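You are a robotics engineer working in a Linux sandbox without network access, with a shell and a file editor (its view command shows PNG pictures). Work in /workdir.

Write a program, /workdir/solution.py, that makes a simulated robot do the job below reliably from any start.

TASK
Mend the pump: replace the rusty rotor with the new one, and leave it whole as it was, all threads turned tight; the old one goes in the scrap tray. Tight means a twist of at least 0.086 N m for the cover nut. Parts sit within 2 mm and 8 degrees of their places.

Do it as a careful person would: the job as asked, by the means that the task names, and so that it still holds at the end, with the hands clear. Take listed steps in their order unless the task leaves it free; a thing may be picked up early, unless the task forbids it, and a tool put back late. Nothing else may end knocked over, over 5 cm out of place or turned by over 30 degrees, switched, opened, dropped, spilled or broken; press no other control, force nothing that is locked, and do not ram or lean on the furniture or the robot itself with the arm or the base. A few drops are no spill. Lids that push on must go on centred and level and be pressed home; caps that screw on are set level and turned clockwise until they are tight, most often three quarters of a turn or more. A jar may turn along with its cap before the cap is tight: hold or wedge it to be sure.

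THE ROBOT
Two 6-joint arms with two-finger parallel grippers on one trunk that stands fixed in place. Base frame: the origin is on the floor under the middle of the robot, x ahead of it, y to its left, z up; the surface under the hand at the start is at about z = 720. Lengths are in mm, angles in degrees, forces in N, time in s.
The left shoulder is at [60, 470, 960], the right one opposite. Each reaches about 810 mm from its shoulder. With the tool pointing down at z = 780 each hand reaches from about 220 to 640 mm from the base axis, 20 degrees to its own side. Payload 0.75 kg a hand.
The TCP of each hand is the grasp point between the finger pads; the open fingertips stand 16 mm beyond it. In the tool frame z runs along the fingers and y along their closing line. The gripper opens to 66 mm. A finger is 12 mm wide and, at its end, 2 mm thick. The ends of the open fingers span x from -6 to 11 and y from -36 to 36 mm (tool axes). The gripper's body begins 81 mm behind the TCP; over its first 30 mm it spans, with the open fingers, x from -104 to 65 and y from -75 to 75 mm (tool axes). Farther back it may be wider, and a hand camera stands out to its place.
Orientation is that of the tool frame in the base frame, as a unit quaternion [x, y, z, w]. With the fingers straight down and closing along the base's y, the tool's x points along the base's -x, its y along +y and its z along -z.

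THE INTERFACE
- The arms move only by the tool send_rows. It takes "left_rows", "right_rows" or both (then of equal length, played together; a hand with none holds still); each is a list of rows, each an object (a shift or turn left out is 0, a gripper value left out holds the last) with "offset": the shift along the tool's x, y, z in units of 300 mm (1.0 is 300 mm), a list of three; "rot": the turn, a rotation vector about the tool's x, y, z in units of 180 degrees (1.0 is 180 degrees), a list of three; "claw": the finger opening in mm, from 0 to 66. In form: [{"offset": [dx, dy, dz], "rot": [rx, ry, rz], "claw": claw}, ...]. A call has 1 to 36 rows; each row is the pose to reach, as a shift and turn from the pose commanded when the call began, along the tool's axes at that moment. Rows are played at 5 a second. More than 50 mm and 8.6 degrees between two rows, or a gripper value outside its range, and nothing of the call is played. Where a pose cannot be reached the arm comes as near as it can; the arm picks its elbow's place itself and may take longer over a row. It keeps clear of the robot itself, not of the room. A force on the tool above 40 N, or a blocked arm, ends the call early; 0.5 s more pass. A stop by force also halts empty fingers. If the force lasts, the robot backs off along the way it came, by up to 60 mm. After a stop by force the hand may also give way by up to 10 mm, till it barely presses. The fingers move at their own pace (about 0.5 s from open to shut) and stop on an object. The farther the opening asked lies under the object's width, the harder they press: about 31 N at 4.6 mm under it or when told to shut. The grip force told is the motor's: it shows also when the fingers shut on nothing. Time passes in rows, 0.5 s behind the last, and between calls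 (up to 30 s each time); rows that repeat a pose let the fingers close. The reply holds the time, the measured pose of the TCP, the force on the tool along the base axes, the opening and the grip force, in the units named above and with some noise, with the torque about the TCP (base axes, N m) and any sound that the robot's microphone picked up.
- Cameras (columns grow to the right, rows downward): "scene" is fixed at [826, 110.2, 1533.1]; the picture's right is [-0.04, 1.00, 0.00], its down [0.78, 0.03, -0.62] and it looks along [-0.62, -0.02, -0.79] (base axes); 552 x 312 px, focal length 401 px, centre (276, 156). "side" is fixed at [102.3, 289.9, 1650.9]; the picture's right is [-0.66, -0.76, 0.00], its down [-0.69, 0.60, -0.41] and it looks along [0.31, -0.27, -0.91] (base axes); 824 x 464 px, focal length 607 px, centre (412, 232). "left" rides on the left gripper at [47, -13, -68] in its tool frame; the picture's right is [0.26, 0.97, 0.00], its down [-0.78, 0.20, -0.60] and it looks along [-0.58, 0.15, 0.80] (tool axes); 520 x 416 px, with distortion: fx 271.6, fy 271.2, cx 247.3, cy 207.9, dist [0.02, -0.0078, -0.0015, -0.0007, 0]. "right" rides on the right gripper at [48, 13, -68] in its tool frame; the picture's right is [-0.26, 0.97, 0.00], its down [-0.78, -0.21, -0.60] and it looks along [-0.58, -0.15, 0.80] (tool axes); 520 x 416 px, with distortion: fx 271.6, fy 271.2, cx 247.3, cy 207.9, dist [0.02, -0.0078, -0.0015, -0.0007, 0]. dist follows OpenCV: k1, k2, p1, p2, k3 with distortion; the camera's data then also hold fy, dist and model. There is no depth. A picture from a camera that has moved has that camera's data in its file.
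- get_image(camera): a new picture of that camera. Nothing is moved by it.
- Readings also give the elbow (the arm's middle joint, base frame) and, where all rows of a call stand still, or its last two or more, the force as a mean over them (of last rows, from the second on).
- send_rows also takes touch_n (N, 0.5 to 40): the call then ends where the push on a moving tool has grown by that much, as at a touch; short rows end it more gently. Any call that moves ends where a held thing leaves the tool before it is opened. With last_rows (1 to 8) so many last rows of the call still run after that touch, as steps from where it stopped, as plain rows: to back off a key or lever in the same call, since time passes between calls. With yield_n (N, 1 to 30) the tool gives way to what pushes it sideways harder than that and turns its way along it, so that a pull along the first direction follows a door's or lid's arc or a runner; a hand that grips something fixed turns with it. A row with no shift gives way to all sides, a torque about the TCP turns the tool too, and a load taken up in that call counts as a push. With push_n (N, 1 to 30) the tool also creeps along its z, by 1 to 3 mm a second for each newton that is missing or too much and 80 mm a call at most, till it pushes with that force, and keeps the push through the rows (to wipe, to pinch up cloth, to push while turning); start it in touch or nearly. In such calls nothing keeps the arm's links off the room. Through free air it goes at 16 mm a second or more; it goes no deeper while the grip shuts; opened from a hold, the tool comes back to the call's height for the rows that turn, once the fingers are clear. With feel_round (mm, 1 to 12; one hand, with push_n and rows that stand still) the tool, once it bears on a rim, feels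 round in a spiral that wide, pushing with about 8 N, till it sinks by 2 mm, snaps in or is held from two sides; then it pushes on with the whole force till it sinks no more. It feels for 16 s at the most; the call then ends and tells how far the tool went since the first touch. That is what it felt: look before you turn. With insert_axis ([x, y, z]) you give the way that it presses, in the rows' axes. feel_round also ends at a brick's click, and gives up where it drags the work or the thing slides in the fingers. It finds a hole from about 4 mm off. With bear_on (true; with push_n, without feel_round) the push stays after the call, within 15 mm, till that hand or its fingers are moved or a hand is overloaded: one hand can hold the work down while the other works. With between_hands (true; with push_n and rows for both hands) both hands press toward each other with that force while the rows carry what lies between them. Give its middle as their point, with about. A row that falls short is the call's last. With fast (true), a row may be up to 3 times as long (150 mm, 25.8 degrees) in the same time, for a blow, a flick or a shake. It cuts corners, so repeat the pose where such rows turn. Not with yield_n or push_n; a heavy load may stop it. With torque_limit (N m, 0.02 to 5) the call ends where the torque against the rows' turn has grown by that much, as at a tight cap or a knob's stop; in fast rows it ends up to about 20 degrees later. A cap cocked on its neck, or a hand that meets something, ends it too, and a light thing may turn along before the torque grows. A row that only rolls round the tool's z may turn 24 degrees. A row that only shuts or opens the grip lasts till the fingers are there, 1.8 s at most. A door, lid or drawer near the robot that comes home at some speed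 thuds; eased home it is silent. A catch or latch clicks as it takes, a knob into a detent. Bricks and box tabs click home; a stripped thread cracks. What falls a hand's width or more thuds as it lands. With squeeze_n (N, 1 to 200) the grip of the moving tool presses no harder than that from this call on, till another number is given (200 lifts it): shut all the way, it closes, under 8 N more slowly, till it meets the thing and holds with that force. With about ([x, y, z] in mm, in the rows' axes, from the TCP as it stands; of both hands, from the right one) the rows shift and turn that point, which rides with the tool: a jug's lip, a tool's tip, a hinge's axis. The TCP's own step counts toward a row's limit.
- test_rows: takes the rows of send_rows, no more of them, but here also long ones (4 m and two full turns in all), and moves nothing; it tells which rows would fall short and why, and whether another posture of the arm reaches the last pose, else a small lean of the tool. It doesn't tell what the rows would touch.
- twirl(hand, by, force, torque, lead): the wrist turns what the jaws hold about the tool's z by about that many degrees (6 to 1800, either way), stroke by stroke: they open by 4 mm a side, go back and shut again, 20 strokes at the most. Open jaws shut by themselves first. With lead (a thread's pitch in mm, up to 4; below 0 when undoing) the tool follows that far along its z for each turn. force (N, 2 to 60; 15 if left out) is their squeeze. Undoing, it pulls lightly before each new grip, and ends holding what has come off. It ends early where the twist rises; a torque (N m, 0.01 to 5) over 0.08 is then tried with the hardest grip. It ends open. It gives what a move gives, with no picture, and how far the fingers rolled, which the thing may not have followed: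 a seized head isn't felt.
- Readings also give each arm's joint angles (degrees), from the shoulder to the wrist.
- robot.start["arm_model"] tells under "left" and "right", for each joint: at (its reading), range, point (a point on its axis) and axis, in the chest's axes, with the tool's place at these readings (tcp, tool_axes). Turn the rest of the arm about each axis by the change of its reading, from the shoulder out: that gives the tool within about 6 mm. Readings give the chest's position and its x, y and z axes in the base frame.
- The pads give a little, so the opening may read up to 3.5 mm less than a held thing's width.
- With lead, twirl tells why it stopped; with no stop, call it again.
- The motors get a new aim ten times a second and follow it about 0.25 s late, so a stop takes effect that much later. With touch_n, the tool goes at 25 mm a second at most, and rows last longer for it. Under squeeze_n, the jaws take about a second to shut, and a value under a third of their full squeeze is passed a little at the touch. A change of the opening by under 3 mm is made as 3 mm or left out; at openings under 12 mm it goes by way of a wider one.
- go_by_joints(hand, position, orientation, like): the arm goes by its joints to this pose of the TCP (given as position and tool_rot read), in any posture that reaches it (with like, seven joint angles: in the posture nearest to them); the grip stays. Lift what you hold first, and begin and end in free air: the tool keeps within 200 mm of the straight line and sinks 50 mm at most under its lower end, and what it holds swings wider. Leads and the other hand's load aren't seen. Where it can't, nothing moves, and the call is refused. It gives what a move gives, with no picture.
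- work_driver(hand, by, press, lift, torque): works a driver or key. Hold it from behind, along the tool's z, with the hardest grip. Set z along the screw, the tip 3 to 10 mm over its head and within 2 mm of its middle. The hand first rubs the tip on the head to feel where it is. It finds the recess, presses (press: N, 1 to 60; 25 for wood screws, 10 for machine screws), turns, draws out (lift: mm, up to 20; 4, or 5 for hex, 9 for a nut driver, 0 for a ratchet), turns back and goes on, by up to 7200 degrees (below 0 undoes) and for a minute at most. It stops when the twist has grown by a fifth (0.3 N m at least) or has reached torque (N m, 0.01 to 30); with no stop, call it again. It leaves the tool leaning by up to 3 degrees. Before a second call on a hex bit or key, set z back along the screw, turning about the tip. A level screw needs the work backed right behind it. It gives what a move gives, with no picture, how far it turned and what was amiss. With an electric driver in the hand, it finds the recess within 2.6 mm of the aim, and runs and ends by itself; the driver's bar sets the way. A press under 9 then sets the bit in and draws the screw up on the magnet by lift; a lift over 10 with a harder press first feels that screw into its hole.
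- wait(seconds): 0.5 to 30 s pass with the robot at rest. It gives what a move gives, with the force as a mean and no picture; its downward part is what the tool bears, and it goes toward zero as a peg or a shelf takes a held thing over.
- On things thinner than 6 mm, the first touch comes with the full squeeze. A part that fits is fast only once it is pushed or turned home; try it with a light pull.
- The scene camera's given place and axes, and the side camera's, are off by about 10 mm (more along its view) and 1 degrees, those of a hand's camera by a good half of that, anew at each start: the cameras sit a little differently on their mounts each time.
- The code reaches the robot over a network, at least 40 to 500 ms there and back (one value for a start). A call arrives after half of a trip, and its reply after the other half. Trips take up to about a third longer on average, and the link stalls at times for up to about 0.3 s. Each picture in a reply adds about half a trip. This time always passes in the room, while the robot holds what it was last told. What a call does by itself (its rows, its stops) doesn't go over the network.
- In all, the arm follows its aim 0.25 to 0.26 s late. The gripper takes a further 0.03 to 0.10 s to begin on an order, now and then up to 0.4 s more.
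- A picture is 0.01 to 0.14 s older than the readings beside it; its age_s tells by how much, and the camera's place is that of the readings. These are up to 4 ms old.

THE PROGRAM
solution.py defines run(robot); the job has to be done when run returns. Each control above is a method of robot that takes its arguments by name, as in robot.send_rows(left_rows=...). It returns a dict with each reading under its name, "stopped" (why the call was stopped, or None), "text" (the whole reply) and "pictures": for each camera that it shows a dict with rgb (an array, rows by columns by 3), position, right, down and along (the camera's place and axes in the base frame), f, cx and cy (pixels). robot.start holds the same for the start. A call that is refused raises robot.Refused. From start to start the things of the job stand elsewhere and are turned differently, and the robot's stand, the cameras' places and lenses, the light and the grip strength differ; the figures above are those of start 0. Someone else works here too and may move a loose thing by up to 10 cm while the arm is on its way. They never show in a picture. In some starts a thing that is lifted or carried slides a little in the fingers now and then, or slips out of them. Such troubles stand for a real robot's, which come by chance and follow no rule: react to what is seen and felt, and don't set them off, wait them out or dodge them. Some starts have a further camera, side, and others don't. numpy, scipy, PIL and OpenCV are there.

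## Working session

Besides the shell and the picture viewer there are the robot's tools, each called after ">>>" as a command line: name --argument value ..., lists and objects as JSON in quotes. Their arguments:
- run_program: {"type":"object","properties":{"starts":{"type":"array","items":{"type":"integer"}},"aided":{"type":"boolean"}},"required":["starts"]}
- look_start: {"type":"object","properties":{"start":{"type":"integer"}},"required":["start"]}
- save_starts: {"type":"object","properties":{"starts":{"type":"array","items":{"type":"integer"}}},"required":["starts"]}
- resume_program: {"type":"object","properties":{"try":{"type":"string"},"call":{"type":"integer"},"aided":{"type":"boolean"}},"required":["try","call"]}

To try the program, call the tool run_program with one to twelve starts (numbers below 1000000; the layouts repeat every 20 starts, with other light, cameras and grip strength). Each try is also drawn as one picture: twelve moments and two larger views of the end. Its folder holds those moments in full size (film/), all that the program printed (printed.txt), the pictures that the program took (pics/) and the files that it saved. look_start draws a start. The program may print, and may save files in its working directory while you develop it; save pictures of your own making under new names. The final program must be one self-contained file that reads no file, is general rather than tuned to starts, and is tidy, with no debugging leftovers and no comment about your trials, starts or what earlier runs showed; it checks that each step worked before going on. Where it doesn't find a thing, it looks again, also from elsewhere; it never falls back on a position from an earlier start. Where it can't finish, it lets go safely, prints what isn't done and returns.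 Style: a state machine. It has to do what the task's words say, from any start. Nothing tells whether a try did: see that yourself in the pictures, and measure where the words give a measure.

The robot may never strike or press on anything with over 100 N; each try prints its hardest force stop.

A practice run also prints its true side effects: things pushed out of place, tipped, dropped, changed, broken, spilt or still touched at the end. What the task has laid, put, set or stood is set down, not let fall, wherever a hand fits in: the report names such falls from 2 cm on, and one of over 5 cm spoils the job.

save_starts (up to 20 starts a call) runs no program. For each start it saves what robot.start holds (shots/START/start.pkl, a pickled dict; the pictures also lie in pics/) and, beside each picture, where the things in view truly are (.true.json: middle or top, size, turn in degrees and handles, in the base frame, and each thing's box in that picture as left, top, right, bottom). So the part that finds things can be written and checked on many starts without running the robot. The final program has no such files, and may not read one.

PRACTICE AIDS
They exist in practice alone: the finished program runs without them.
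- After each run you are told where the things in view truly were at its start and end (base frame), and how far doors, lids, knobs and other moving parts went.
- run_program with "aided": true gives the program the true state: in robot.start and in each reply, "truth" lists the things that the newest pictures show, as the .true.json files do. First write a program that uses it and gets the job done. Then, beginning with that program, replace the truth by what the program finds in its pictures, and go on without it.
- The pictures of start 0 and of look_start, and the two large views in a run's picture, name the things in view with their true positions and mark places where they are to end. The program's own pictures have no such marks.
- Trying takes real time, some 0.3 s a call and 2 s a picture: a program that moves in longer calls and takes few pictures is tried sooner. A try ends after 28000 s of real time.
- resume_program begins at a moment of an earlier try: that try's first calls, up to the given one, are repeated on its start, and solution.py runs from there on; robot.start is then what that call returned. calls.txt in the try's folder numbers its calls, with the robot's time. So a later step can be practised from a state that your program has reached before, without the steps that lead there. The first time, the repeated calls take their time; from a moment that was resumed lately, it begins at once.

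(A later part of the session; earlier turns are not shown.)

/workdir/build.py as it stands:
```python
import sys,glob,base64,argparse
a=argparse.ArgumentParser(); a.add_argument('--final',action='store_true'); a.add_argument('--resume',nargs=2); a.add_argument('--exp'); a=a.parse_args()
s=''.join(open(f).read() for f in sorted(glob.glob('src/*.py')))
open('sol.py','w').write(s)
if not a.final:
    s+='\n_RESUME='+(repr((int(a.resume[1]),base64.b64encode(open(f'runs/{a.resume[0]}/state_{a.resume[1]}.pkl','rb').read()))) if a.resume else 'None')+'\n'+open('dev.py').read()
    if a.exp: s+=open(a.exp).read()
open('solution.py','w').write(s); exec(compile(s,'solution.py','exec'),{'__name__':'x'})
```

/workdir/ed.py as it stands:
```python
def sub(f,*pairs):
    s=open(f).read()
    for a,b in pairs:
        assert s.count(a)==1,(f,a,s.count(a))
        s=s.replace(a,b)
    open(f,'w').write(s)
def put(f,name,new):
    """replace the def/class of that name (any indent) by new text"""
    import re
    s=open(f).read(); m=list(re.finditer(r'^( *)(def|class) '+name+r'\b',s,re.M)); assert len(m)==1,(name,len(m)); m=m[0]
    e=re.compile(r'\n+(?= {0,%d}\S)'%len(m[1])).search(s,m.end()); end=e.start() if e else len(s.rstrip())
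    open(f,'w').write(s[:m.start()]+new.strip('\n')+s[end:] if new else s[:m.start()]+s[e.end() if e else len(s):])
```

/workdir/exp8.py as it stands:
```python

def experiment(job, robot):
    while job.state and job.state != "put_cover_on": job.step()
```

```bash
cd /workdir && sed -n 1,380p src/e_job.py
```

```text
# ---------------------------------------------------------------- the skills

NARROW = (2, 2, 2)
NEAR = (6, 4, 2, 2)
FAR = (12, 8, 5, 3, 2, 2)
IN_PLACE = [0.3, 0.3, 0.1, 0.1, 0.1, 0.5]
STANDING = [4, 4, 0.1, 0.1, 0.1, 8]
ASKEW = [4, 4, 4, 8, 8, 8]
IN_HAND = [0.7, 0.3, 2.5, 0.5, 4, 1.5]
ROTOR_LEEWAY = 5
TIGHT_TWIST = 0.16
PINCH_TURN = 5  # how far beyond whole turns a nut goes till it has that twist
LOOKOUT_RANGE = np.array([110, 220])


class Mechanic:
    """Knows where the things are, and how to look for them, carry them and turn them."""

    def __init__(self, robot):
        self.robot = robot
        self.nuts, self.cover, self.old, self.new = make_parts()
        self.parts = [self.cover, self.old, self.new, *self.nuts]
        self.tray = Thing("scrap tray", TRAY, 180, bulk=TRAY_BULK)
        self.things = [self.tray, *self.parts]
        self.obstacles = []
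        self.arms = [Arm(robot, name) for name in ("right", "left")]
        self.working = list(self.arms)
        self.table = TableMap()
        self.hemmed_in = None

    # What is where

    def scenery(self, without=None):
        """All known solids; the seated cover and the housing, unless a lost cover may hide it, are landmarks."""
        for arm in self.arms:
            if arm.held:
                arm.held.pose = arm.tool @ arm.grip
        landmark = COVER[0] if self.cover.seated else None
        housing = [solid.at(pose(), solid.flat and self.cover.lost) for solid in HOUSING]
        return housing + [solid.at(thing.pose, solid is not landmark) for thing in self.things
                          if thing is not without and not thing.lost for solid in thing.bulk]

    def room(self, without=None, more=()):
        right, left = (arm.calibration[6:9] + apply(arm.base, arm.shoulder) for arm in self.arms)
        body = ROBOT_BODY.at(pose((right + left) / 2 * [1, 1, 0], turn_z(heading(left - right) - 90)))
        return Room(self.table.bare, [*self.scenery(without), *self.obstacles, body, *more])

    def look(self, arm, search=0):
        """Take a picture with a hand, and set the arm right by the pump if it shows."""
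        view = arm.look()
        view.shows_pump = arm.sight_pump(view, self.scenery(), search)
        return view

    def look_round(self, arm, place):
        """Four views from above a place, with the wrist rolled on in between."""
        goal = arm.within_reach(arm.upright(place))
        way = 1 if arm.roll_left(1) > arm.roll_left(-1) else -1
        self.travel(arm, turned(goal, way * (307 - arm.roll_left(way, goal))), None if arm.held else 66)
        views = []
        while len(views) < 4:
            if views and not arm.roll(90 * way):
                raise Trouble(f"the {arm.name} hand was stopped")
            views.append(self.look(arm))
            if arm.held:
                views[-1].maps["free"] *= views[-1].beside([apply(arm.tool @ arm.grip, arm.held.corners)], 8)
        return views

    def calibrate(self, arm):
        """Set an arm right by views of its fingers and of the pump; gives those of the pump and the table."""
        self.travel(arm, arm.within_reach(arm.upright([-15, -55 * arm.sign, 165])))
        if not arm.sight_fingers():
            raise Trouble(f"the {arm.name} camera doesn't show the fingers")
        by_fingers = arm.calibration, arm.doubt
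        views = [self.look(arm, 60)]
        if not views[0].shows_pump:
            raise Trouble("the pump isn't where it seemed to be")
        for x, y, z, yaw in ((-10, 50, 150, 80), (-15, 50, 135, 0), (-20, 0, 160, -70)):
            arm.move(arm.within_reach(arm.upright([x, -y * arm.sign, z], yaw * arm.sign)))
            views.append(self.look(arm, 15))
        views += self.look_round(arm, [-30, -150 * arm.sign, 200])
        if not arm.recalibrate(views, self.scenery(), *by_fingers):
            raise Trouble(f"the {arm.name} camera's views of the pump don't agree")
        return views

    def best_fit(self, thing, views, guesses, doubt, reaches=NEAR, axes=np.eye(3)):
        """The best fit from some guesses; a shiny thing is also sought narrowly, lest its highlights mislead."""
        others = self.scenery(thing)
        fits = (fit_pose(views, thing.solids + [solid.at(inverse(guess), True) for solid in others],
                         guess, doubt, steps, axes)
                for guess in guesses for steps in [reaches] + [NARROW] * thing.shiny)
        return max(fits, key=lambda fit: fit.hits * fit.score)

    def sight(self, thing, views, doubt, reaches=NEAR, axes=np.eye(3), guesses=None):
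        """Fit a thing's pose anew; tells whether it is about where it was thought to be."""
        fit = self.best_fit(thing, views, guesses or [thing.pose], doubt, reaches, axes)
        if fit.score > 0.4:
            thing.pose = fit.pose
        return fit.score > 0.4

    def sight_loose(self, part, view, reaches=NEAR):
        """Sight a part that rests on something, and may be turned otherwise than it seemed."""
        return self.sight(part, [view], STANDING, reaches, guesses=[turned(part.pose, yaw) for yaw in (0, -15, 15, 30)])

    def is_gone(self, thing, views):
        """Whether the views show a thing's place without the thing."""
        fit = self.best_fit(thing, views, [thing.pose], [2, 2, 1.5, 1, 1, 5])
        return fit.visible > 40 and fit.hits < 0.33 * fit.visible

    def props(self, thing, within):
        """How high whatever might bear a thing stands, up to some distance from each cell of the table."""
        tops = np.maximum(tops_of(self.scenery(thing)), 22 * ~self.table.bare)
        return cv2.dilate(tops, np.ones((int(2 * within / CELL),) * 2))

    def guesses(self, thing, views, rests, within):
        """Yield likely poses of a thing: first in one of these rests on some surface, then propped up anyhow."""
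        tops = tops_of(self.scenery(thing))
        away = np.linalg.norm(TABLE[..., :2] - thing.middle()[:2], axis=2)
        near = (depth_within(~self.table.bare) < 25 + thing.radius / 2) & (away < within)
        places = np.r_[TABLE[near], (TABLE + tops[..., None] * UP)[near & (tops > 0)]]
        over_seat = grid([], [], []) if thing.seat is None else thing.seat[:3, 3] + grid([0], [0], range(24))
        corners = apply(thing.pose, thing.corners)
        sunk = (tops[cells(corners)] - corners[:, 2]).max()
        resting = [raised(thing.pose, sunk * (abs(sunk) < 6))]
        resting += likely_poses(views, thing.solids, thing.headings(pose()), over_seat, 3)
        for rest in rests:
            rough = likely_poses(views, thing.solids, thing.headings(rest), places, 30)
            resting += shaken_home(views, thing.solids, rough, [2, 2, 0, 0, 0, 7], 10)
        yield resting
        props = self.props(thing, thing.radius)
        near &= (away < 130) & (TABLE[..., :2] % 6 == 0).all(2)
        places = np.vstack([TABLE[near & (props + thing.radius * (props > 0) > z - 8)] + z * UP
                            for z in range(6, 100, 6)])
        rough = likely_poses(views, thing.solids, thing.all_turns(), places, 60, 2.5)
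        yield shaken_home(views, thing.solids, rough, [2, 2, 2, 7, 7, 7], 10)

    def merit(self, thing, views, fit):
        """How well a fit shows a thing, best on table that was bare; 0 if it is sunk in something or hangs in the air."""
        corners, core = apply(fit.pose, thing.corners), apply(fit.pose, np.outer((1, 1.7), thing.centre))
        below = self.props(thing, 8)[cells(corners)]
        sunk = corners[:, 2].min() < -4 or any(solid.contains(point) for solid in HOUSING[:3] for point in core)
        if sunk or (corners[:, 2] - below).min() > 8:
            return 0
        hits = fit.hits
        if thing is self.cover:  # its outline is the same from both sides, so its boss has to tell
            boss = fit_pose(views, BOSS, fit.pose, IN_PLACE, (2,))
            hits += boss.hits - boss.visible / 4
        return hits / max(fit.visible, 220) * (1 + 0.25 * np.mean(below == 0))

    def find(self, thing, views, within=np.inf, upright=False):
        """Search views for a thing, up to some distance from where it was; tells whether it shows."""
        others = [part for part in self.parts if part not in (thing, self.cover) and not part.lost]
        views = [view.without([apply(part.pose, part.corners) for part in others]) for view in views]
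        best, best_merit = None, thing.least_score
        for guesses in self.guesses(thing, views, thing.rests[:1] if upright else thing.rests, within):
            for guess in guesses + [guess @ pose(8 * UP, DOWN) for guess in guesses if thing is self.cover]:
                fit = self.best_fit(thing, views, [guess], STANDING, NEAR[1:])
                askew = self.best_fit(thing, views, [fit.pose], ASKEW, FAR[1:])
                merits = self.merit(thing, views, fit), self.merit(thing, views, askew) - 0.05
                change = difference(askew.pose, fit.pose)
                if max(merits) > best_merit:
                    propped = merits[1] > merits[0] + 0.05 and (change[2] > 3 or norm(change[3:5]) > 5)
                    best, best_merit = (askew if propped else fit).pose, max(merits)
            if upright or best_merit > thing.least_score + 0.1:
                break
        if best is not None:
            thing.pose = turned(best, 180 * (thing is self.cover and best[:3, 0] @ thing.pose[:3, 0] < 0))
        return best is not None

    def seek(self, thing, views):
        """Look for a lost thing: in these views, then where it last was, then all over the table."""
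        def look_at(place, height):
            arm = min(self.arms, key=lambda arm: (not arm.held, 60 * (arm not in self.working) + arm.sign * place[1]))
            place = place - np.clip(norm(place) - 110, 0, 50) * unit(place)
            return self.look_round(arm, np.r_[place / max(norm(place / LOOKOUT_RANGE), 1), height])

        stations = [(thing.middle()[:2], 160), ((-40, -200), 190), ((-40, 200), 190), ((-100, 0), 200), ((90, 0), 200)]
        for station in stations + [None]:
            if self.find(thing, views):
                close = look_at(thing.middle()[:2], 165)
                if self.find(thing, close, 25):
                    thing.lost = thing.hidden = False
                    return close
            if station:
                views = look_at(np.array(station[0], float), station[1]) + views[:8]
        thing.hidden = True
        return []

    def note_seated(self, part):
        """Tell from its pose whether a part sits in its place; a nut does once it is on its stud."""
        error = difference(part.pose, part.seat)
        height, tilt = (10, 6) if part in self.nuts else (1.3, 2.7)
        part.seated = norm(error[:2]) < 2 and error[2] < height and tilt_of(part.pose) < tilt

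    def in_tray(self, part):
        return bool(np.all(np.abs(apply(inverse(self.tray.pose), part.middle())) < [64, 54, 45]))

    def sight_held(self, arm):
        """See how the held part sits in the fingers by now; it may have slid down or turned in them."""
        part = arm.held
        view = self.look(arm)
        part.pose = arm.tool @ arm.grip
        guesses = [raised(part.pose, -slide) for slide in np.arange(0, np.clip(part.overhang(arm.tool) - 3, 1, 25), 7)]
        guesses += [turned(part.pose, yaw) for yaw in (-8, 8, -16, 16, -25, 25) if part not in self.nuts]
        if self.sight(part, [view], IN_HAND, FAR, arm.tool[:3, :3], guesses):
            arm.grip = inverse(arm.tool) @ part.pose
        return view

    # Moving about

    def park(self, arm):
        self.travel(arm, arm.upright(apply(arm.base, [300, -arm.sign * 400, 1010])), 66, alone=False)
        self.working.remove(arm)

    def travel(self, arm, goal, opening=None, alone=True):
        """Go to a pose in free air over whatever is in the way, with the other arm parked."""
        for other in [other for other in self.working if alone and other is not arm]:
            self.park(other)
        self.working += [arm] * (arm not in self.working)
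        start = arm.tool
        marks = [goal]
        if self.table.bare is not None:
            room, points = self.room(arm.held), hand_points(round(max(arm.opening, opening or 0)))
            if arm.held:
                points = np.r_[points, apply(arm.grip, arm.held.corners[::3])]
            change = difference(goal, start)
            if abs(arm.joints_for(goal)[5] - arm.joints[5]) > 20:
                points = np.vstack([points @ turn_z(angle) for angle in range(0, 360, 20)])
            way = [nudged(start, change * share) for share in np.linspace(0, 1, int(norm(change[:3]) / 8) + 2)]
            lacking = np.array([12 - room.clearance(apply(mark, points), 1) for mark in way])
            if lacking.max() > 4:
                level = max(mark[2, 3] + lack for mark, lack in zip(way, lacking) if lack > 0)
                marks = [arm.within_reach(raised(end, level - end[2, 3])) for end in (start, goal)
                         if level > end[2, 3] + 2] + marks
        for mark in marks:
            if norm(difference(mark, arm.tool)[:2]) > 20:
                arm.anchor()
            arm.move(mark, 12 if arm.held else 20, opening if mark is goal else None)

    # Picking and placing

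    def spots_for(self, part, more=()):
        """Where a part that is out of the pump may be set down on the table."""
        return self.room(part, more).free_spots(part, part.rests[:1], near=part.seat[:2, 3])

    def tray_spots(self):
        room = self.room(self.old)
        floor = room.heights[cells(self.tray.pose[:3, 3])]
        return room.free_spots(self.old, self.old.rests, floor, self.tray.pose[:2, 3], apart=20)

    def arrange(self, part, goals, into_seat=False):
        """Choose the arm, grasp and goal for a part; if need be it is first stood elsewhere on the table."""
        for _ in range(4):
            try:
                arm, grasp, goal, direct = self.room(part).route(self.arms, part, goals, into_seat)
            except Trouble:
                self.hemmed_in = None if part.on_pump() or self.in_tray(part) else part
                raise
            if direct:
                return arm, grasp, goal
            self.take(arm, part, grasp)
            self.set_down(arm, goal)
        raise Trouble(f"the {part.name} can't be brought to its place")

    def reach_for(self, arm, part, grasp):
        """Bring the open fingers down round a part, looking at it on the way."""
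        above = part.overhang(part.pose @ grasp) + 8
        self.travel(arm, raised(part.pose @ grasp, above + 20), part.hold.opening)
        for height, reaches in ((above, FAR), (0, NEAR)):
            view = self.look(arm)
            if part.seated:
                self.sight(part, [view], IN_PLACE)
            elif not self.sight_loose(part, view, reaches) and self.is_gone(part, [view]):
                part.lost = True
                raise Trouble(f"the {part.name} is no longer where it was")
            arm.move(raised(part.pose @ grasp, height), 3)
        self.sight(part, [self.look(arm)], IN_PLACE if part.seated else STANDING)

    def grip(self, arm, part, grasp):
        """Shut the fingers on a part; they draw it into their middle."""
        for _ in range(4):
            if not arm.settle(part.pose @ grasp, 0.8, 1.4) or arm.pull < -12:
                arm.relax(-0.5)
            arm.jaws(part.hold.width - 12)
            if abs(arm.opening / part.hold.width - 1) < 0.105:
                grip = inverse(arm.tool) @ part.pose
                arm.held, arm.grip = part, pose([0, -apply(grip, part.hold.point)[1], 0]) @ grip
                return
            arm.jaws(part.hold.opening)
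            if part in self.nuts and part.seated:
                self.sight_nut(arm, part, 30)
            elif not (part.seated or self.sight_loose(part, self.look(arm))):
                break
        raise Trouble(f"the fingers missed the {part.name}")

    def take(self, arm, part, grasp):
        """Pick a part up, drawing it straight off if it is on the pump."""
        self.reach_for(arm, part, grasp)
        self.grip(arm, part, grasp)
        if not part.on_pump():
            arm.move(raised(arm.tool, 20), 3)
        elif not arm.lift(42 if part is self.cover else 27, 28):
            raise Trouble(f"the {part.name} is stuck")
        part.seated = False
        self.sight_held(arm)

    def let_go(self, arm):
        """Open the fingers and rise clear of the part."""
        arm.relax(0.5)
        part = arm.release()
        arm.jaws(part.hold.opening)
        arm.move(raised(arm.tool, part.overhang(arm.tool) + 15), 4)

    def touch_down(self, arm, goal):
        """Lower the held part till the surface bears it."""
        arm.move(raised(goal, 10) @ inverse(arm.grip), 4)
        self.sight_held(arm)
        tool = goal @ inverse(arm.grip)
        arm.move(raised(tool, 3), 2)
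        arm.lower(raised(tool, -10), across=3)
        self.sight_held(arm)
        if not -8 < arm.held.pose[2, 3] - goal[2, 3] < 5:
            raise Trouble(f"the {arm.held.name} doesn't come to stand at the right height")

    def set_down(self, arm, goal):
        """Stand the held part on the table or in the tray; a spot that won't take it is shunned from then on."""
        part = arm.held
        self.travel(arm, raised(goal, 34) @ inverse(arm.grip))
        view = self.sight_held(arm)
        if part is self.old and norm(goal[:2, 3] - self.tray.pose[:2, 3]) < 60:
            self.tray.lost = self.is_gone(self.tray, [view])
            if self.tray.lost:
                raise Trouble("the scrap tray is no longer where it was")
        try:
            self.touch_down(arm, goal)
        except Trouble:
            if arm.held:
                self.obstacles.append(Solid(circle(4, goal[:2, 3]), 0, TRAY_FLOOR + 1))
            raise
        self.let_go(arm)
        part.pose = nudged(goal, difference(part.pose, goal) * [1, 1, 0, 0, 0, 1])
        if not self.sight_loose(part, self.look(arm)):
            part.lost = True
            raise Trouble(f"the {part.name} didn't stay as it was set down")

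    def easiest(self, arm, spots, then=pose()):
        """The spot that suits the held part best, with room for the hand to move on by then."""
        room, tools = self.room(arm.held), np.reshape([spot for spot, _ in spots], (-1, 4, 4)) @ inverse(arm.grip)
        costs = [cost for _, cost in spots]
        for change in (pose(), then) if spots else ():
            costs = costs + room.strain(arm, tools @ change, arm.held.hold.opening) / 2
        if not np.isfinite(costs).any():
            raise Trouble(f"there is no room for the {arm.held.name}")
        return spots[np.argmin(costs)][0]

    def insert(self, arm, goal, entry, play, twist):
        """Lower the held part to a pose in the pump; it first meets it entry mm higher up."""
        part = arm.held
        self.travel(arm, raised(goal, entry + 18) @ inverse(arm.grip))
        self.sight_held(arm)
        arm.move(raised(goal, entry + 6) @ inverse(arm.grip), 2)
        self.sight_held(arm)
        arm.settle(raised(goal, entry + 2.5) @ inverse(arm.grip), 0.5, 2)
        for radius in (0, 1.0, 1.6, 2.2, 1.6, 2.8):
            if radius:
                arm.wiggle(radius, twist * radius)
            arm.lower(raised(goal, -4) @ inverse(arm.grip))
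            self.sight_held(arm)
            if part.pose[2, 3] < goal[2, 3] + play:
                part.seated = True
                return
        raise Trouble(f"the {part.name} doesn't go into its place")

    def leave_seated(self, arm, goal):
        """Let go of an inserted part, and see that it sits right."""
        part = arm.held
        part.lost = True
        self.let_go(arm)
        part.pose, part.seated = goal, False
        if self.sight(part, [self.look(arm)], [0.5, 0.5, 1, 1.5, 1.5, 4], FAR[1:]):
            part.lost = False
```

```bash
cd /workdir && sed -n 380,720p src/e_job.py
```

```text
            part.lost = False
            self.note_seated(part)
        if not part.seated:
            raise Trouble(f"the {part.name} doesn't sit right")

    # Nuts

    def sight_nut(self, arm, nut, doubt):
        """See how high a nut sits on its stud and how it is turned, which is known within doubt."""
        nut.pose = pose([*nut.seat[:2, 3], np.clip(nut.pose[2, 3], COVER_TOP, 71)], turn_z(yaw_of(nut.pose)))
        guesses = [turned(raised(nut.pose, height), yaw) for height in (0, -2.5, 2.5)
                   for yaw in range(-30, 30, 10) if abs(yaw) <= doubt]
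        on_stud = [0.2, 0.2, 1.0, 0.1, 0.1, min(doubt, 5)]
        return self.sight(nut, [self.look(arm)], on_stud, (4, 3, 2, 2), guesses=guesses)

    def wound_up(self, arm, nut, way):
        """The grasp of a nut from which the wrist can turn it farthest: way 1 undoes, -1 tightens."""
        grasps = nut.hold.grasps[nut.hold.straight & arm.reaches(nut.pose @ nut.hold.grasps, 2)]
        if not len(grasps):
            raise Trouble("a nut is out of reach")
        return max(grasps, key=lambda grasp: arm.roll_left(way, nut.pose @ grasp))

    def grip_nut(self, nut, way):
        """Take a nut that is on its stud by its flats; gives the arm."""
        arm = self.room(nut).route(self.arms, nut, [(nut.pose, 0)], True)[0]
        self.travel(arm, raised(nut.pose @ self.wound_up(arm, nut, way), 28), nut.hold.opening + 6)
        nut.lost = not self.sight_nut(arm, nut, 30)
        if nut.lost:
            raise Trouble("a nut isn't on its stud")
        for height, pace in ((14, 4), (0, 2)):
            grasp = self.wound_up(arm, nut, way)
            arm.move(raised(nut.pose @ grasp, height), pace, nut.hold.width + 12)
            self.sight_nut(arm, nut, 3)
        self.grip(arm, nut, grasp)
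        return arm

    def regrip(self, arm, nut, way):
        """Let go of a nut, wind the wrist back, and take it by its flats again."""
        arm.release()
        arm.relax()
        arm.jaws(nut.hold.width + 12)
        grasp = self.wound_up(arm, nut, way)
        arm.roll(way * (arm.roll_left(way) - arm.roll_left(way, nut.pose @ grasp)))
        self.sight_nut(arm, nut, 1.5)
        self.grip(arm, nut, grasp)

    def unscrew(self, arm, nut):
        """Turn the held nut up its stud until a light pull lifts it off."""
        for stroke in range(14):
            arm.relax(-0.6)
            arm.roll(min(arm.roll_left(1), 300))
            if (stroke >= 7 or nut.pose[2, 3] > COVER_TOP + 7.3) and arm.lift(8, 8):
                nut.seated = False
                self.sight_held(arm)
                return
            self.regrip(arm, nut, 1)
        raise Trouble("a nut doesn't come off")

    def screw_down(self, arm, nut):
        """Run the held nut down its stud until the twist reads tight."""
        idle = [0.0]
        for _ in range(14):
            arm.relax(1.1 if (arm.tool @ arm.grip)[2, 3] > COVER_TOP + 5 else 0.3)
            while arm.roll_left(-1) > 30:
                pace = 5 if (arm.tool @ arm.grip)[2, 3] < COVER_TOP + 3.5 else 15
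                if arm.roll(-min(arm.roll_left(-1) - 25, 34 * pace), pace, torque_limit=0.08):
                    idle.append(arm.twist)
                elif self.tighten(arm, TIGHT_TWIST + max(np.median(idle) - 0.03, 0)):
                    return
            self.regrip(arm, nut, -1)
        raise Trouble("a nut doesn't get tight")

    def tighten(self, arm, twist):
        """Turn on in small steps; tells whether the twist got this high."""
        twists = [0.0]
        arm.relax()
        for _ in range(7):
            arm.roll(-3, 3)
            twists.append(arm.twist)
            if np.mean(twists[-2:]) > twist:
                print(f"A nut is turned to {np.mean(twists[-2:]):.2f} N m.")
                return True
        return False


# ---------------------------------------------------------------- the state machine

SETBACKS_PER_STATE = 8


class Job(Mechanic):
    """Each state does its work and names the next one; a trouble leads to the state recover."""

    def __init__(self, robot):
        super().__init__(robot)
        self.state = "survey"
        self.setbacks = Counter()
        self.trouble = None

    def run(self):
        while self.state:
            self.step()

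    def step(self):
        try:
            self.state = getattr(self, self.state)()
        except Exception as trouble:
            print(f"Setback in {self.state}: {trouble}")
            self.trouble = str(trouble)
            self.setbacks[self.state] += 1
            self.state = "recover" if self.setbacks[self.state] <= SETBACKS_PER_STATE else "finish"

    def loose_parts(self):
        return [part for part in self.parts if not (part.lost or part.seated)]

    def strays(self):
        return [part for part in self.loose_parts() if part.on_pump() and not part.overturned()]

    def closed(self):
        """Whether the cover is back on; till then it may lie over a lost nut."""
        return self.new.seated and self.cover.seated

    def work_left(self):
        """The states that still have work to do, in their order."""
        opening = not self.new.seated
        needs = {"take_nut_off": opening and any(nut.seated for nut in self.nuts),
                 "take_cover_off": opening and self.cover.seated,
                 "scrap_old_rotor": self.old.seated or self.old.dropped or not self.in_tray(self.old),
                 "fit_new_rotor": opening,
                 "turn_rotor_home": not opening and abs(self.new.turn_from_seat()) > ROTOR_LEEWAY,
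                 "put_cover_on": not self.closed(),
                 "put_nut_on": not all(nut.tight for nut in self.nuts)}
        return [state for state, needed in needs.items() if needed]

    def survey(self):
        """Find the pump, set both arms right by it, and look over the table."""
        self.table = TableMap()
        views = [View(picture) for picture in self.robot.start["pictures"].values()]
        if self.setbacks:
            for arm in self.arms:
                arm.set_bench(pose())
            arm = self.arms[self.setbacks["survey"] % 2]
            views = self.look_round(arm, [330, -30 * arm.sign * self.setbacks["survey"], 1030])
            self.park(arm)
            views += [View(self.robot.get_image(camera=name)["pictures"][name])
                      for name in ("scene", "side") if name in self.robot.start["pictures"]]
        bench = find_pump(views, 720)
        for arm in self.arms:
            arm.set_bench(bench)
        views = [view for arm in self.arms for view in self.calibrate(arm)]
        self.table.update(views, self.scenery())
        for thing in (self.tray, self.new):
            thing.lost = not self.find(thing, views, upright=True)
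        self.table.update(views, self.scenery())
        roll = Thing("kitchen roll", KITCHEN_ROLL, 360)  # as grey as the table, so the map misses it
        guesses = likely_poses(views, roll.solids, [pose()], TABLE[::2, ::2].reshape(-1, 3), 12, 1.8)
        if self.sight(roll, views, STANDING, FAR, guesses=guesses):
            self.obstacles = [Solid(circle(62), 0, 235).at(roll.pose)]
        return "check"

    def check(self):
        """See that the loose things are where they were, find those that aren't, and choose the next step."""
        arm = self.working[-1]
        views = self.look_round(arm, [0, 0, 170])
        for thing in self.things:
            if not (thing.lost or thing.seated or thing is arm.held):
                thing.lost = self.is_gone(thing, views)
        for thing in self.things:
            if thing.lost and (self.closed() or not thing.hidden) and (thing is self.tray or not arm.held):
                views += self.seek(thing, views)
                if thing in self.parts and not thing.lost:
                    self.note_seated(thing)
        self.table.update(views, self.scenery())
        missing = [thing for thing in self.things if thing.lost and (thing not in self.nuts or self.closed())]
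        if missing:
            self.trouble = f"the {missing[0].name} is nowhere to be seen"
        if arm.held or self.strays():
            return "clear_away"
        if missing:
            return "finish"
        if self.hemmed_in:
            return "push_clear"
        if any(part.overturned() for part in self.loose_parts()):
            return "turn_over"
        return (self.work_left() + ["finish"])[0]

    def take_nut_off(self):
        nut = next(nut for nut in self.nuts if nut.seated)
        kept = self.room(self.cover).route(self.arms, self.cover, self.spots_for(self.cover), False)[2]
        arm = self.grip_nut(nut, 1)
        self.unscrew(arm, nut)
        self.set_down(arm, self.easiest(arm, self.spots_for(nut, [COVER[0].at(kept)])))
        return "check"

    def take_cover_off(self):
        arm, grasp, goal = self.arrange(self.cover, self.spots_for(self.cover))
        self.take(arm, self.cover, grasp)
        self.set_down(arm, goal)
        return "check"

    def scrap_old_rotor(self):
        """Set the rusty rotor down in the tray; one that has fallen in is picked up once more if it can be."""
        self.old.dropped = False
        arm, grasp, goal = self.arrange(self.old, self.tray_spots())
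        self.take(arm, self.old, grasp)
        self.set_down(arm, goal)
        return "check"

    def fit_new_rotor(self):
        """Lower the new rotor in mesh with the ring's teeth, however the ring stands."""
        arm, grasp, goal = self.arrange(self.new, [(turned(self.new.seat, yaw), 0) for yaw in range(0, 360, 90)], True)
        self.travel(arm, raised(goal @ grasp, 40), 66)
        view = self.look(arm)
        ring = max((fit_pose([view], RING, pose([0, ECCENTRICITY, BODY_TOP], turn_z(yaw)), [0.4, 0.4, 0.3, 0.3, 0.3, 6])
                    for yaw in range(-36, 36, 9)), key=lambda fit: fit.score)
        goal = turned(goal, 1.25 * wrap(yaw_of(ring.pose), 72))
        self.take(arm, self.new, grasp)
        self.insert(arm, goal, 14, 2.5, 2.5)
        self.leave_seated(arm, goal)
        return "check"

    def turn_rotor_home(self):
        """Turn the new rotor in the pump, and the ring with it, till it stands as the old one did."""
        arm, grasp, _ = self.arrange(self.new, [(self.new.pose, 0)], True)
        self.reach_for(arm, self.new, grasp)
        self.grip(arm, self.new, grasp)
        arm.relax()
        arm.roll(-self.new.turn_from_seat(), 3)
        self.leave_seated(arm, self.new.seat)
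        if abs(self.new.turn_from_seat()) > ROTOR_LEEWAY:
            raise Trouble("the new rotor is still turned from its place")
        return "check"

    def put_cover_on(self):
        arm, grasp, goal = self.arrange(self.cover, [(self.cover.seat, 0)], True)
        self.travel(arm, raised(goal @ grasp, 45), 66)
        self.look(arm)
        self.take(arm, self.cover, grasp)
        self.insert(arm, goal, 38, 2.5, 1.0)
        self.leave_seated(arm, goal)
        return "check"

    def put_nut_on(self):
        nut = next(nut for nut in self.nuts if not nut.tight)
        if nut.seated:
            arm = self.grip_nut(nut, -1)
        else:
            starts = [turned(raised(nut.seat, 7.5), yaw) for yaw in range(PINCH_TURN, 360, 60)]
            arm, grasp, _ = self.arrange(nut, [(start, 0) for start in starts], True)
            self.take(arm, nut, grasp)
            goal = max(starts, key=lambda start: arm.reaches(start @ grasp, 6) * arm.roll_left(-1, start @ grasp))
            self.insert(arm, goal, 4.5, 2.2, 0)
        self.screw_down(arm, nut)
        self.let_go(arm)
        if not self.sight_nut(arm, nut, 30):
            raise Trouble("a nut isn't on its stud")
        if nut.pose[2, 3] > COVER_TOP + 3.5:
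            self.unscrew(self.grip_nut(nut, 1), nut)
            raise Trouble("a nut jams on its stud")
        nut.tight = True
        return "check"

    def clear_away(self):
        """Set down a part that is left in the hand, or has fallen onto the pump."""
        arm = self.working[-1]
        part = arm.held or self.strays()[0]
        spots = [(spot, cost + 3 + tilt_of(spot) / 10) for spot, cost in self.room(part).free_spots(part, part.rests)]
        if part is self.old and not self.tray.lost:
            spots += self.tray_spots()
        if not arm.held:
            arm, grasp, _ = self.arrange(part, spots)
            self.take(arm, part, grasp)
        self.set_down(arm, self.easiest(arm, spots))
        return "check"

    def push_clear(self):
        """Push a part that no hand can grasp where it lies out into the open."""
        part, self.hemmed_in = self.hemmed_in, None
        arm, first, last = self.room(part).push(self.arms, part)
        self.travel(arm, raised(first, 65), 0)
        self.look(arm)
        arm.move(first, 3)
        arm.settle(first, 1.5)
        part.lost = True
        arm.move(last, 2)
        arm.move(raised(last, 65), 5)
        return "check"

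    def turn_over(self):
        """Tip an overturned nut or cover past its balance, low over the table, and draw the hand away."""
        part = next(part for part in self.loose_parts() if part.overturned())
        if part is self.cover:
            rests = [part.lying(tilt, roll) for tilt in (70, 75) for roll in (90, 270)]
        else:
            rolls = round(heading(part.pose[2, :2] * [-1, 1]), -1) + np.array([0, 60, 120])
            rests = [raised(part.lying(tilt, roll), 6) for tilt in (20, 35, 50, 100) for roll in rolls]
        spots = [(spot, cost + tilt_of(spot) / 6) for spot, cost in self.room(part).free_spots(part, rests)]
        arm, grasp, _ = self.arrange(part, spots)
        self.take(arm, part, grasp)
        back = pose([0, 0, -1.5 * part.radius])
        tool = self.easiest(arm, spots, back) @ inverse(arm.grip)
        self.travel(arm, raised(tool, 25))
        arm.lower(raised(tool, -3), across=3)
        arm.relax()
        arm.release().lost = True
        arm.jaws(part.hold.opening)
        arm.move(raised(arm.tool @ back, 8), 3)
        arm.move(raised(arm.tool, 40), 5)
        return "check"

    def recover(self):
        """Get the hand free of the work, with the part that it holds unless that is fast."""
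        if self.table.bare is None:
            return "survey"
        for arm in self.working:
            if arm.held and (arm.held.seated or not arm.lift(45, 28)):
                self.let_go(arm)
            if not arm.held:
                arm.jaws(max(arm.opening, 26))
                arm.move(arm.within_reach(raised(arm.tool, max(130 - arm.tool[2, 3], 5))), 8)
        return "check"

    def finish(self):
        """Leave the hands empty and clear, and tell what isn't done."""
        for arm in list(self.working):
            with suppress(Exception):
                if arm.held:
                    arm.lower(raised(arm.tool, -arm.tool[2, 3]), 6, 3)
                    self.let_go(arm)
            with suppress(Exception):
                self.park(arm)
        if self.work_left():
            print(f"Stopped, as {self.trouble}. Not done:", ", ".join(self.work_left()).replace("_", " "))
        else:
            print("The pump is mended.")
        return None


def run(robot):
    Job(robot).run()
```

```bash
cd /workdir && python - <<'E'
from ed import sub
sub('src/e_job.py',('"""How well a fit shows a thing, best on table that was bare; 0 if it is sunk in something or hangs in the air."""','"""How well a fit shows a thing, best where the table was bare; 0 if it is sunk in something or floats."""'))
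E
python build.py --resume 040_start154 364 --exp exp8.py && python lint.py
```

```text
unknown attrs ['start', 'send_rows', 'Refused', 'go_by_joints', 'get_image']
unused defs []
unused attrs []
long []
```

>>> resume_program --try "040_start154" --call 364 --aided true

```text
start 154: the program ran to its end; ended at 912 s after 132 calls; force stops 0; side effects: none; picture: runs/043_start154/film.png
truly, at the start (base frame, mm): rotor middle [384.0, -250.0, 751.0], turned -54.0 degrees; pump cover middle [370.0, -30.0, 786.0], turned -90.0 degrees; cover nut middle [370.0, 18.0, 788.0], turned -90.0 degrees; cover nut middle [370.0, -78.0, 788.0], turned -90.0 degrees; rusty rotor middle [370.0, -30.0, 781.0], turned -90.0 degrees; scrap top [410.0, 140.0, 724.0], turned -90.0 degrees; scrap tray middle [410.0, 140.0, 735.0], turned -90.0 degrees; kitchen roll middle [620.0, 170.0, 835.0], turned 90.0 degrees; rotor rest middle [440.0, -200.0, 731.0], turned -90.0 degrees; leaflet middle [634.0, -112.0, 853.0], turned -90.0 degrees; folded blue shorts middle [329.0, -512.0, 744.0], turned -89.0 degrees; folded blue shorts middle [333.0, -508.0, 728.0], turned -91.0 degrees; oil can middle [820.0, 170.0, 813.0], turned 160.0 degrees
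truly, at the end (base frame, mm): outer rotor ring middle [370.0, -27.0, 767.0], turned -93.0 degrees; rotor middle [370.0, -30.0, 781.0], turned -1.0 degrees; pump cover middle [288.0, -171.0, 732.0], turned -45.0 degrees; cover nut middle [287.0, 107.0, 725.0], turned 15.0 degrees; cover nut middle [368.0, -144.0, 725.0], turned 59.0 degrees; rusty rotor middle [411.0, 145.0, 755.0], turned 45.0 degrees; scrap top [410.0, 140.0, 724.0], turned -90.0 degrees; scrap tray middle [410.0, 140.0, 735.0], turned -90.0 degrees; rotor rest middle [440.0, -200.0, 731.0], turned -90.0 degrees; leaflet middle [634.0, -112.0, 853.0], turned -90.0 degrees; kitchen roll middle [620.0, 170.0, 835.0], turned 90.0 degrees
```

```bash
cd /workdir && cat runs/043_start154/printed.txt | head -30; mkdir -p bak/v10 && cp src/*.py bak/v10/; cat inject.py | head -60; cat dev.py
```

```text
# ---- dev only: open the fingers in mid-carry to imitate a slip
class _I: rng = None; left = {}; gone = 0; limit = None; held = None; chance = 1.0; names = None; drops = []
_play_real = Arm._play
def _play_inject(s, changes, opening=None, **o):
    if _I.rng is None: _I.rng = np.random.default_rng(int(abs(s.robot.start["pictures"]["scene"]["rgb"].astype(int).sum())))
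    if s.held is not _I.held and s.held is not None:
        _I.held, _I.gone = s.held, 0
        if id(s.held) not in _I.left: _I.left[id(s.held)] = _I.rng.uniform(28, 170) if _I.rng.random() < _I.chance.get(s.held.name, 0) else None
    if s.held and _I.left.get(id(s.held)):
        pts = np.r_[[np.zeros(3)], np.array(changes)[:, :3]]; run = np.cumsum(np.linalg.norm(np.diff(pts, axis=0), axis=1))
        if s.held.seated and s.held.name == "nut": _I.gone = 0
        elif len(changes) > 5 and _I.gone + run[-1] > _I.left[id(s.held)]:
            k = int(np.searchsorted(_I.gone + run, _I.left[id(s.held)])) + 1; part = s.held
            _I.left[id(part)] = None
            _play_real(s, changes[:k]); log("INJECT", part.name, s.tool @ s.grip)
            _play_real(s, np.zeros((4, 6)), part.hold.width + 9)
            return _play_real(s, np.zeros((3, 6)), part.hold.width - 12)
    before = s.tool; r = _play_real(s, changes, opening, **o); _I.gone += norm(s.tool[:3, 3] - before[:3, 3]); return r
Arm._play = _play_inject

# ================= development wrapper =================
import pickle as _pk, base64 as _b64, time as _time, traceback as _tb, re as _re
np.set_printoptions(precision=2, suppress=True, linewidth=220)
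class _D: quiet = False; n = 0; f = None; views = []; t = 0; truth = None; depth = 0; fits = []; known = {}
def log(*a):
    print(f"[{_D.n} {_D.t:.0f}s]" + " " * _D.depth, *[fmt(x) for x in a], file=_D.f, flush=True)
def fmt(x):
    if isinstance(x, np.ndarray) and x.shape == (4, 4):
        z = x[:3, 2] * (1 if x[2, 2] > 0 else -1)
        return f"<{x[0,3]:.1f} {x[1,3]:.1f} {x[2,3]:.1f} yaw {yaw_of(x) if x[2,2]>0 else wrap(yaw_of(x)+180):.0f} lean {np.degrees(np.arcsin(z[0])):.1f} {np.degrees(np.arcsin(z[1])):.1f}{'' if x[2,2]>0 else ' v'}>"
    if isinstance(x, np.ndarray) and x.ndim > 1: return f"array{x.shape}"
    if isinstance(x, (float, np.floating)): return f"{x:.2f}"
    if isinstance(x, (list, tuple)): return "[" + " ".join(fmt(y) for y in x[:6]) + "]" if not (x and isinstance(x[0], Solid)) else "solids"
    if isinstance(x, View): return f"view{getattr(x,'n','')}"
    if hasattr(x, "name"): return x.name
    if isinstance(x, Fit): return f"Fit({x.hits} {x.score:.2f})"
    return str(x) if isinstance(x, (str, np.ndarray, int, bool, np.bool_, dict, type(None))) else type(x).__name__
class _Proxy:
    def __init__(s, robot): s.r = robot; s.start = robot.start; s.Refused = robot.Refused
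    def __getattr__(s, name):
        f = getattr(s.r, name)
        def call(**k):
            try: r = f(**k)
            except s.Refused as e: log("REFUSED", name, str(e)); raise
            _D.n += 1; _D.t = r.get("t", _D.t)
            if name == "get_image":
                r["pictures"][k["camera"]]["n"] = _D.n
                if r.get("truth"):
                    _D.truth = r["truth"]; o = _D.origin; _D.known.update({t['name']: t for t in r['truth']})
                    line = "; ".join(f"{t['name']} {np.array(t['centre'])-o} y{t['yaw']} t{t['tilt']}" for t in r["truth"] if t["name"] in ("rotor", "rusty rotor", "pump cover", "cover nut") or "ring" in t["name"] or "outer" in t["name"])
                    new = [p for p in line.split("; ") if p not in getattr(_D, "last", "")]
                    if new: log("   TRUTH", "; ".join(new))
                    _D.last = line
            else:
                h = k.get("hand") or ("left" if "left_rows" in k else "right")
                ex = [l for l in r["text"].split("\n") if not l.startswith(("t:", "left_", "right_", "chest", "left joints", "right joints", "stops so far"))]
                if h + "_position" in r: log("   .", name, h, {a: b for a, b in k.items() if not a.endswith("rows") and a not in ("hand", "position", "orientation", "like")} or "", str(r[h + "_position"]), "F", str(r[h + "_contact_force"]), "T", str(r[h + "_torque"]), "w", r[h + "_width"], r[h + "_grasp_force"])
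                if ex: log("   SAYS", " | ".join(ex))
            return r
        return call
def _trace(owner, name, extra=None):
    f = getattr(owner, name) if owner else globals()[name]
    def g(*a, **k):
        _D.depth += 1
        try: r = f(*a, **k)
        except Trouble as e: _D.depth -= 1; log(name, *a, "TROUBLE", str(e)); raise
        except Exception as e: _D.depth -= 1; log(name, "CRASH", _tb.format_exc()); raise
        _D.depth -= 1
        log(name, *a, *[f"{p}={fmt(q)}" for p, q in k.items()], "->", r if not isinstance(r, str) or len(r) < 60 else "", *(extra(*a) if extra else [])); return r
    g.__name__ = name
    if owner: setattr(owner, name, g)
    else: globals()[name] = g
_vi = View.__init__
def _view_init(s, picture):
    _vi(s, picture); s.n = picture.get("n", 0); s.rec = dict(n=s.n, pic={k: v for k, v in picture.items() if k != "rgb"}, png=cv2.imencode(".png", picture["rgb"])[1], d=s.__dict__); _D.views.append(s.rec)
    for old in _D.views[:-12]: _pack(old)
def _pack(rec):
    if "d" in rec:
        d = rec.pop("d"); rec.update({k: d[k] for k in ("camera", "tool", "lens", "opening") if k in d}); rec["free"] = np.packbits(d["maps"]["free"] > 0.5)
View.__init__ = _view_init
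_fi = Fit.__init__
def _fit_init(s, shots, prior, cov, reaches, guess=None):
    _fi(s, shots, prior, cov, reaches, guess)
    if len(prior) > 6: log("   fit", [v for v, _, _ in shots], s.hits, s.score, "" if len(prior) < 15 or len(shots) > 1 else difference(shots[0][2](s.values) @ pose([0, 0, 95]), shots[0][2](prior) @ pose([0, 0, 95])))
    if not _D.quiet: _draw(s)
def _draw(s):
    for view, camera_of, X, px, nn in s.matches: view.rec.setdefault("fits", []).append((view.project(X, camera_of(s.values)).astype(np.float32), px.astype(np.float32), s.score))
Fit.__init__ = _fit_init
for _n in ("move", "correct", "settle", "lower", "relax", "roll", "lift", "wiggle"):
    if hasattr(Arm, _n): _trace(Arm, _n, lambda s, *a: ["at", s.tool, "press", s.pressing()])
_pl = Arm._play
_D.moves = []
def _play(s, changes, opening=None, **o):
    before = s.joints.copy(); r = _pl(s, changes, opening, **o)
    _D.moves.append(dict(n=_D.n, arm=s.name, before=before, q=s.joints.copy(), cmd=s._backward(s.command), known=s.command_known, J=s._slopes(s.joints), F=s.reply[s.name + "_contact_force"], T=s.reply[s.name + "_torque"], held=s.held.name if s.held else None, w=s.opening, rows=len(changes)))
    return r
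Arm._play = _play
_fp = fit_pose
def fit_pose(views, solids, place, *a, **k):
    f = _fp(views, solids, place, *a, **k)
    if not _D.quiet: log("   posefit", views, f.hits, f.score, f.pose, f.values)
    return f
for _n in [n for n in list(globals()) if n.startswith("find_")]: _trace(None, _n)
for _c in (Mechanic, Job):
  for _n, _f in list(vars(_c).items()):
    if callable(_f) and not _n.startswith("_") and _n not in ("run", "step", "scenery", "room", "look", "check_grip", "wound_up", "in_tray", "strays", "work_left", "spots_for", "tray_spots", "best_fit", "guesses", "loose_parts", "closed"): _trace(_c, _n)
_trace(Room, "route"); _trace(Room, "push")
_bf = Mechanic.best_fit
def _best_fit(s, thing, views, guesses, *a, **k):
    _D.quiet = True; f = _bf(s, thing, views, guesses, *a, **k); _D.quiet = False
    if len(views) < 2 or f.score > 0.5: _draw(f)
    if len(views) < 2 or f.score > 0.5 or len(a) < 2: log("   posefit", views[-1:], f.hits, f.score, f.pose, thing.name, f.values)
    return f
Mechanic.best_fit = _best_fit
_tu = TableMap.update
def _update(s, views, solids):
    _tu(s, views, solids); f = s.votes[0] / (s.votes[1] + 1e-30); t = tops_of(solids)
    cv2.imwrite(f"map_{_D.n:04d}.png", np.dstack([np.minimum(t * 2.5 + 60 * (t > 0), 255), 200 * s.bare * (t == 0), 200 * f * ~s.bare + 40 * (s.votes[1] > 0)]).astype(np.uint8)[::-1, ::-1])
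TableMap.update = _update
class _Pk(_pk.Pickler):
    def persistent_id(s, o):
        if isinstance(o, _Proxy): return ("robot",)
        if isinstance(o, type) and o.__name__ in globals() and globals()[o.__name__] is o and o is not Rotation: return ("class", o.__name__)
        if isinstance(o, View): return ("view", {k: v for k, v in o.__dict__.items() if k not in ("maps", "rec")}, o.rec["pic"], o.rec["png"], np.packbits(o.maps["free"] > 0.5))
class _Up(_pk.Unpickler):
    def persistent_load(s, i):
        if i[0] == "robot": return _D.robot
        if i[0] == "class": return globals()[i[1]]
        v = View(dict(i[2], rgb=cv2.imdecode(i[3], 1))); v.__dict__.update(i[1]); v.maps["free"] = np.unpackbits(i[4]).reshape(v.maps["free"].shape).astype(np.float32); return v
def checkpoint(job, label):
    log("=== STATE", label)
    with open(f"state_{_D.n}.pkl", "wb") as f: _Pk(f).dump((job, _D.origin))
if hasattr(Job, "step"):
    _step = Job.step
    def _step2(s):
        checkpoint(s, fmt(s.state)); return _step(s)
    Job.step = _step2
def run(robot):
    import io
    _D.f = open("log.txt", "w"); _D.robot = proxy = _Proxy(robot); t0 = _time.time(); c0 = _time.process_time()
    _D.origin = next((np.array(t["centre"]) - [0, 0, 66] for t in robot.start.get("truth") or [] if t["name"] == "pump cover"), np.zeros(3))
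    _D.known.update({t['name']: t for t in robot.start.get('truth') or []})
    try:
        if _RESUME:
            _D.n = _RESUME[0]; job, _D.origin = _Up(io.BytesIO(_b64.b64decode(_RESUME[1]))).load()
            job.__dict__.setdefault('hemmed_in', None); job.__dict__.setdefault('obstacles', [Solid(circle(62,(252,201)), 0, 235)]); job.tray.__dict__.update({k: v for k, v in Thing('scrap tray', TRAY, 180, bulk=TRAY_BULK).__dict__.items() if k not in ('pose', 'lost')})
            fresh = make_parts(); fresh = [*fresh[1:], *fresh[0]]
            for a, b in zip(job.parts, fresh): a.__dict__.update({k: v for k, v in b.__dict__.items() if k not in ("pose", "lost", "seated", "tight") or k not in a.__dict__})
        else: job = Job(proxy)
        if "experiment" in globals(): experiment(job, proxy)
        else: job.run()
    except Exception: log("CRASH", _tb.format_exc()); print(_tb.format_exc()[-150:])
    finally:
        log("END real", _time.time() - t0, "cpu", _time.process_time() - c0)
        for rec in _D.views: _pack(rec)
        _pk.dump(_D.views, open("views.pkl", "wb")); _pk.dump(_D.moves, open("moves.pkl", "wb"))
```

View /workdir/runs/043_start154/film.png

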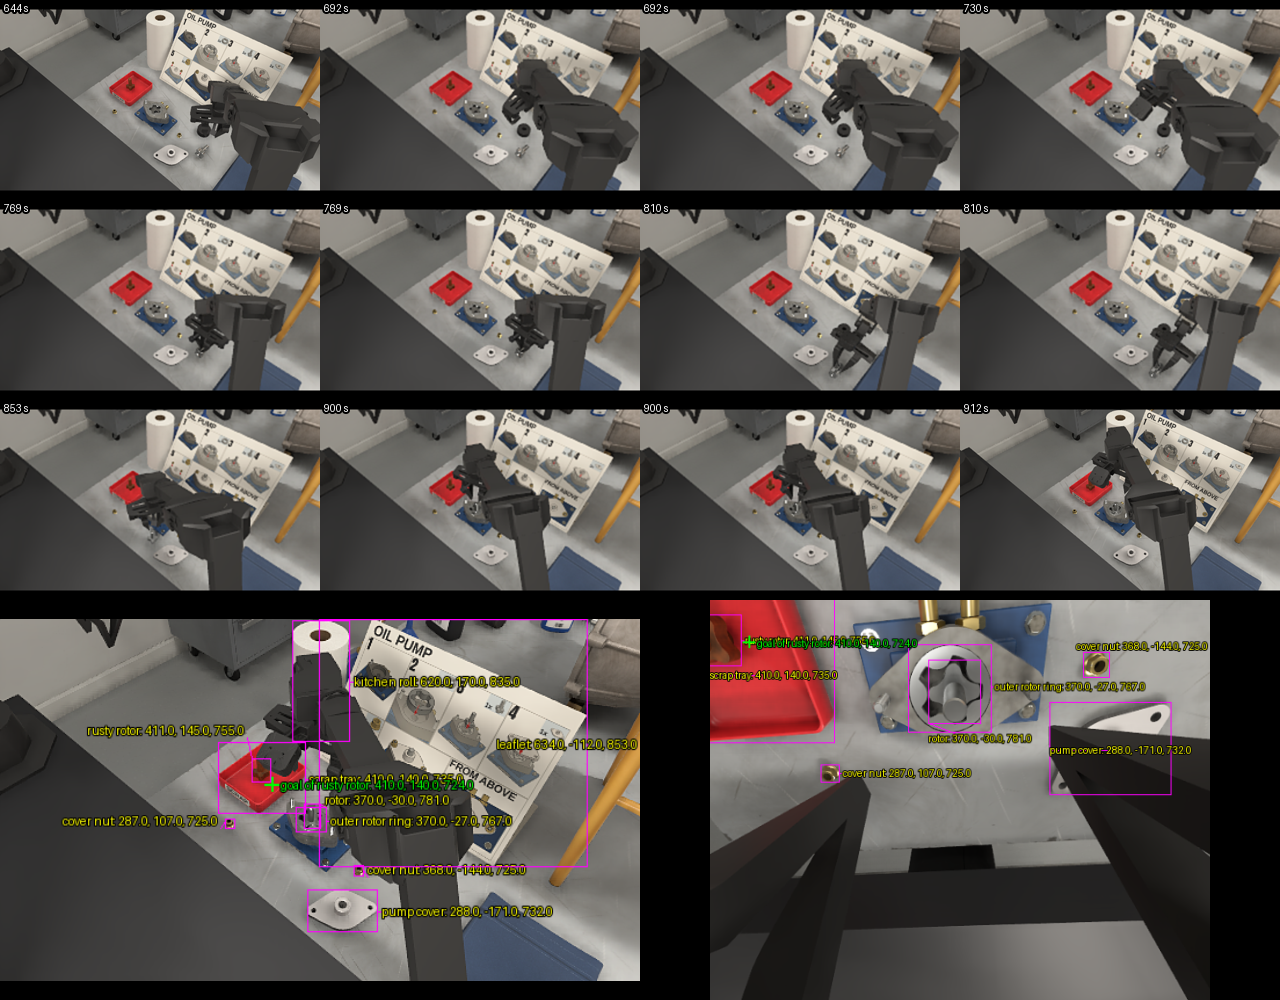

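```bash
cd /workdir && python build.py && df -h . | tail -1 && du -sh runs
```

```text
/dev/vda        252G  9.1G   73G  12% /
7.5G	runs
```

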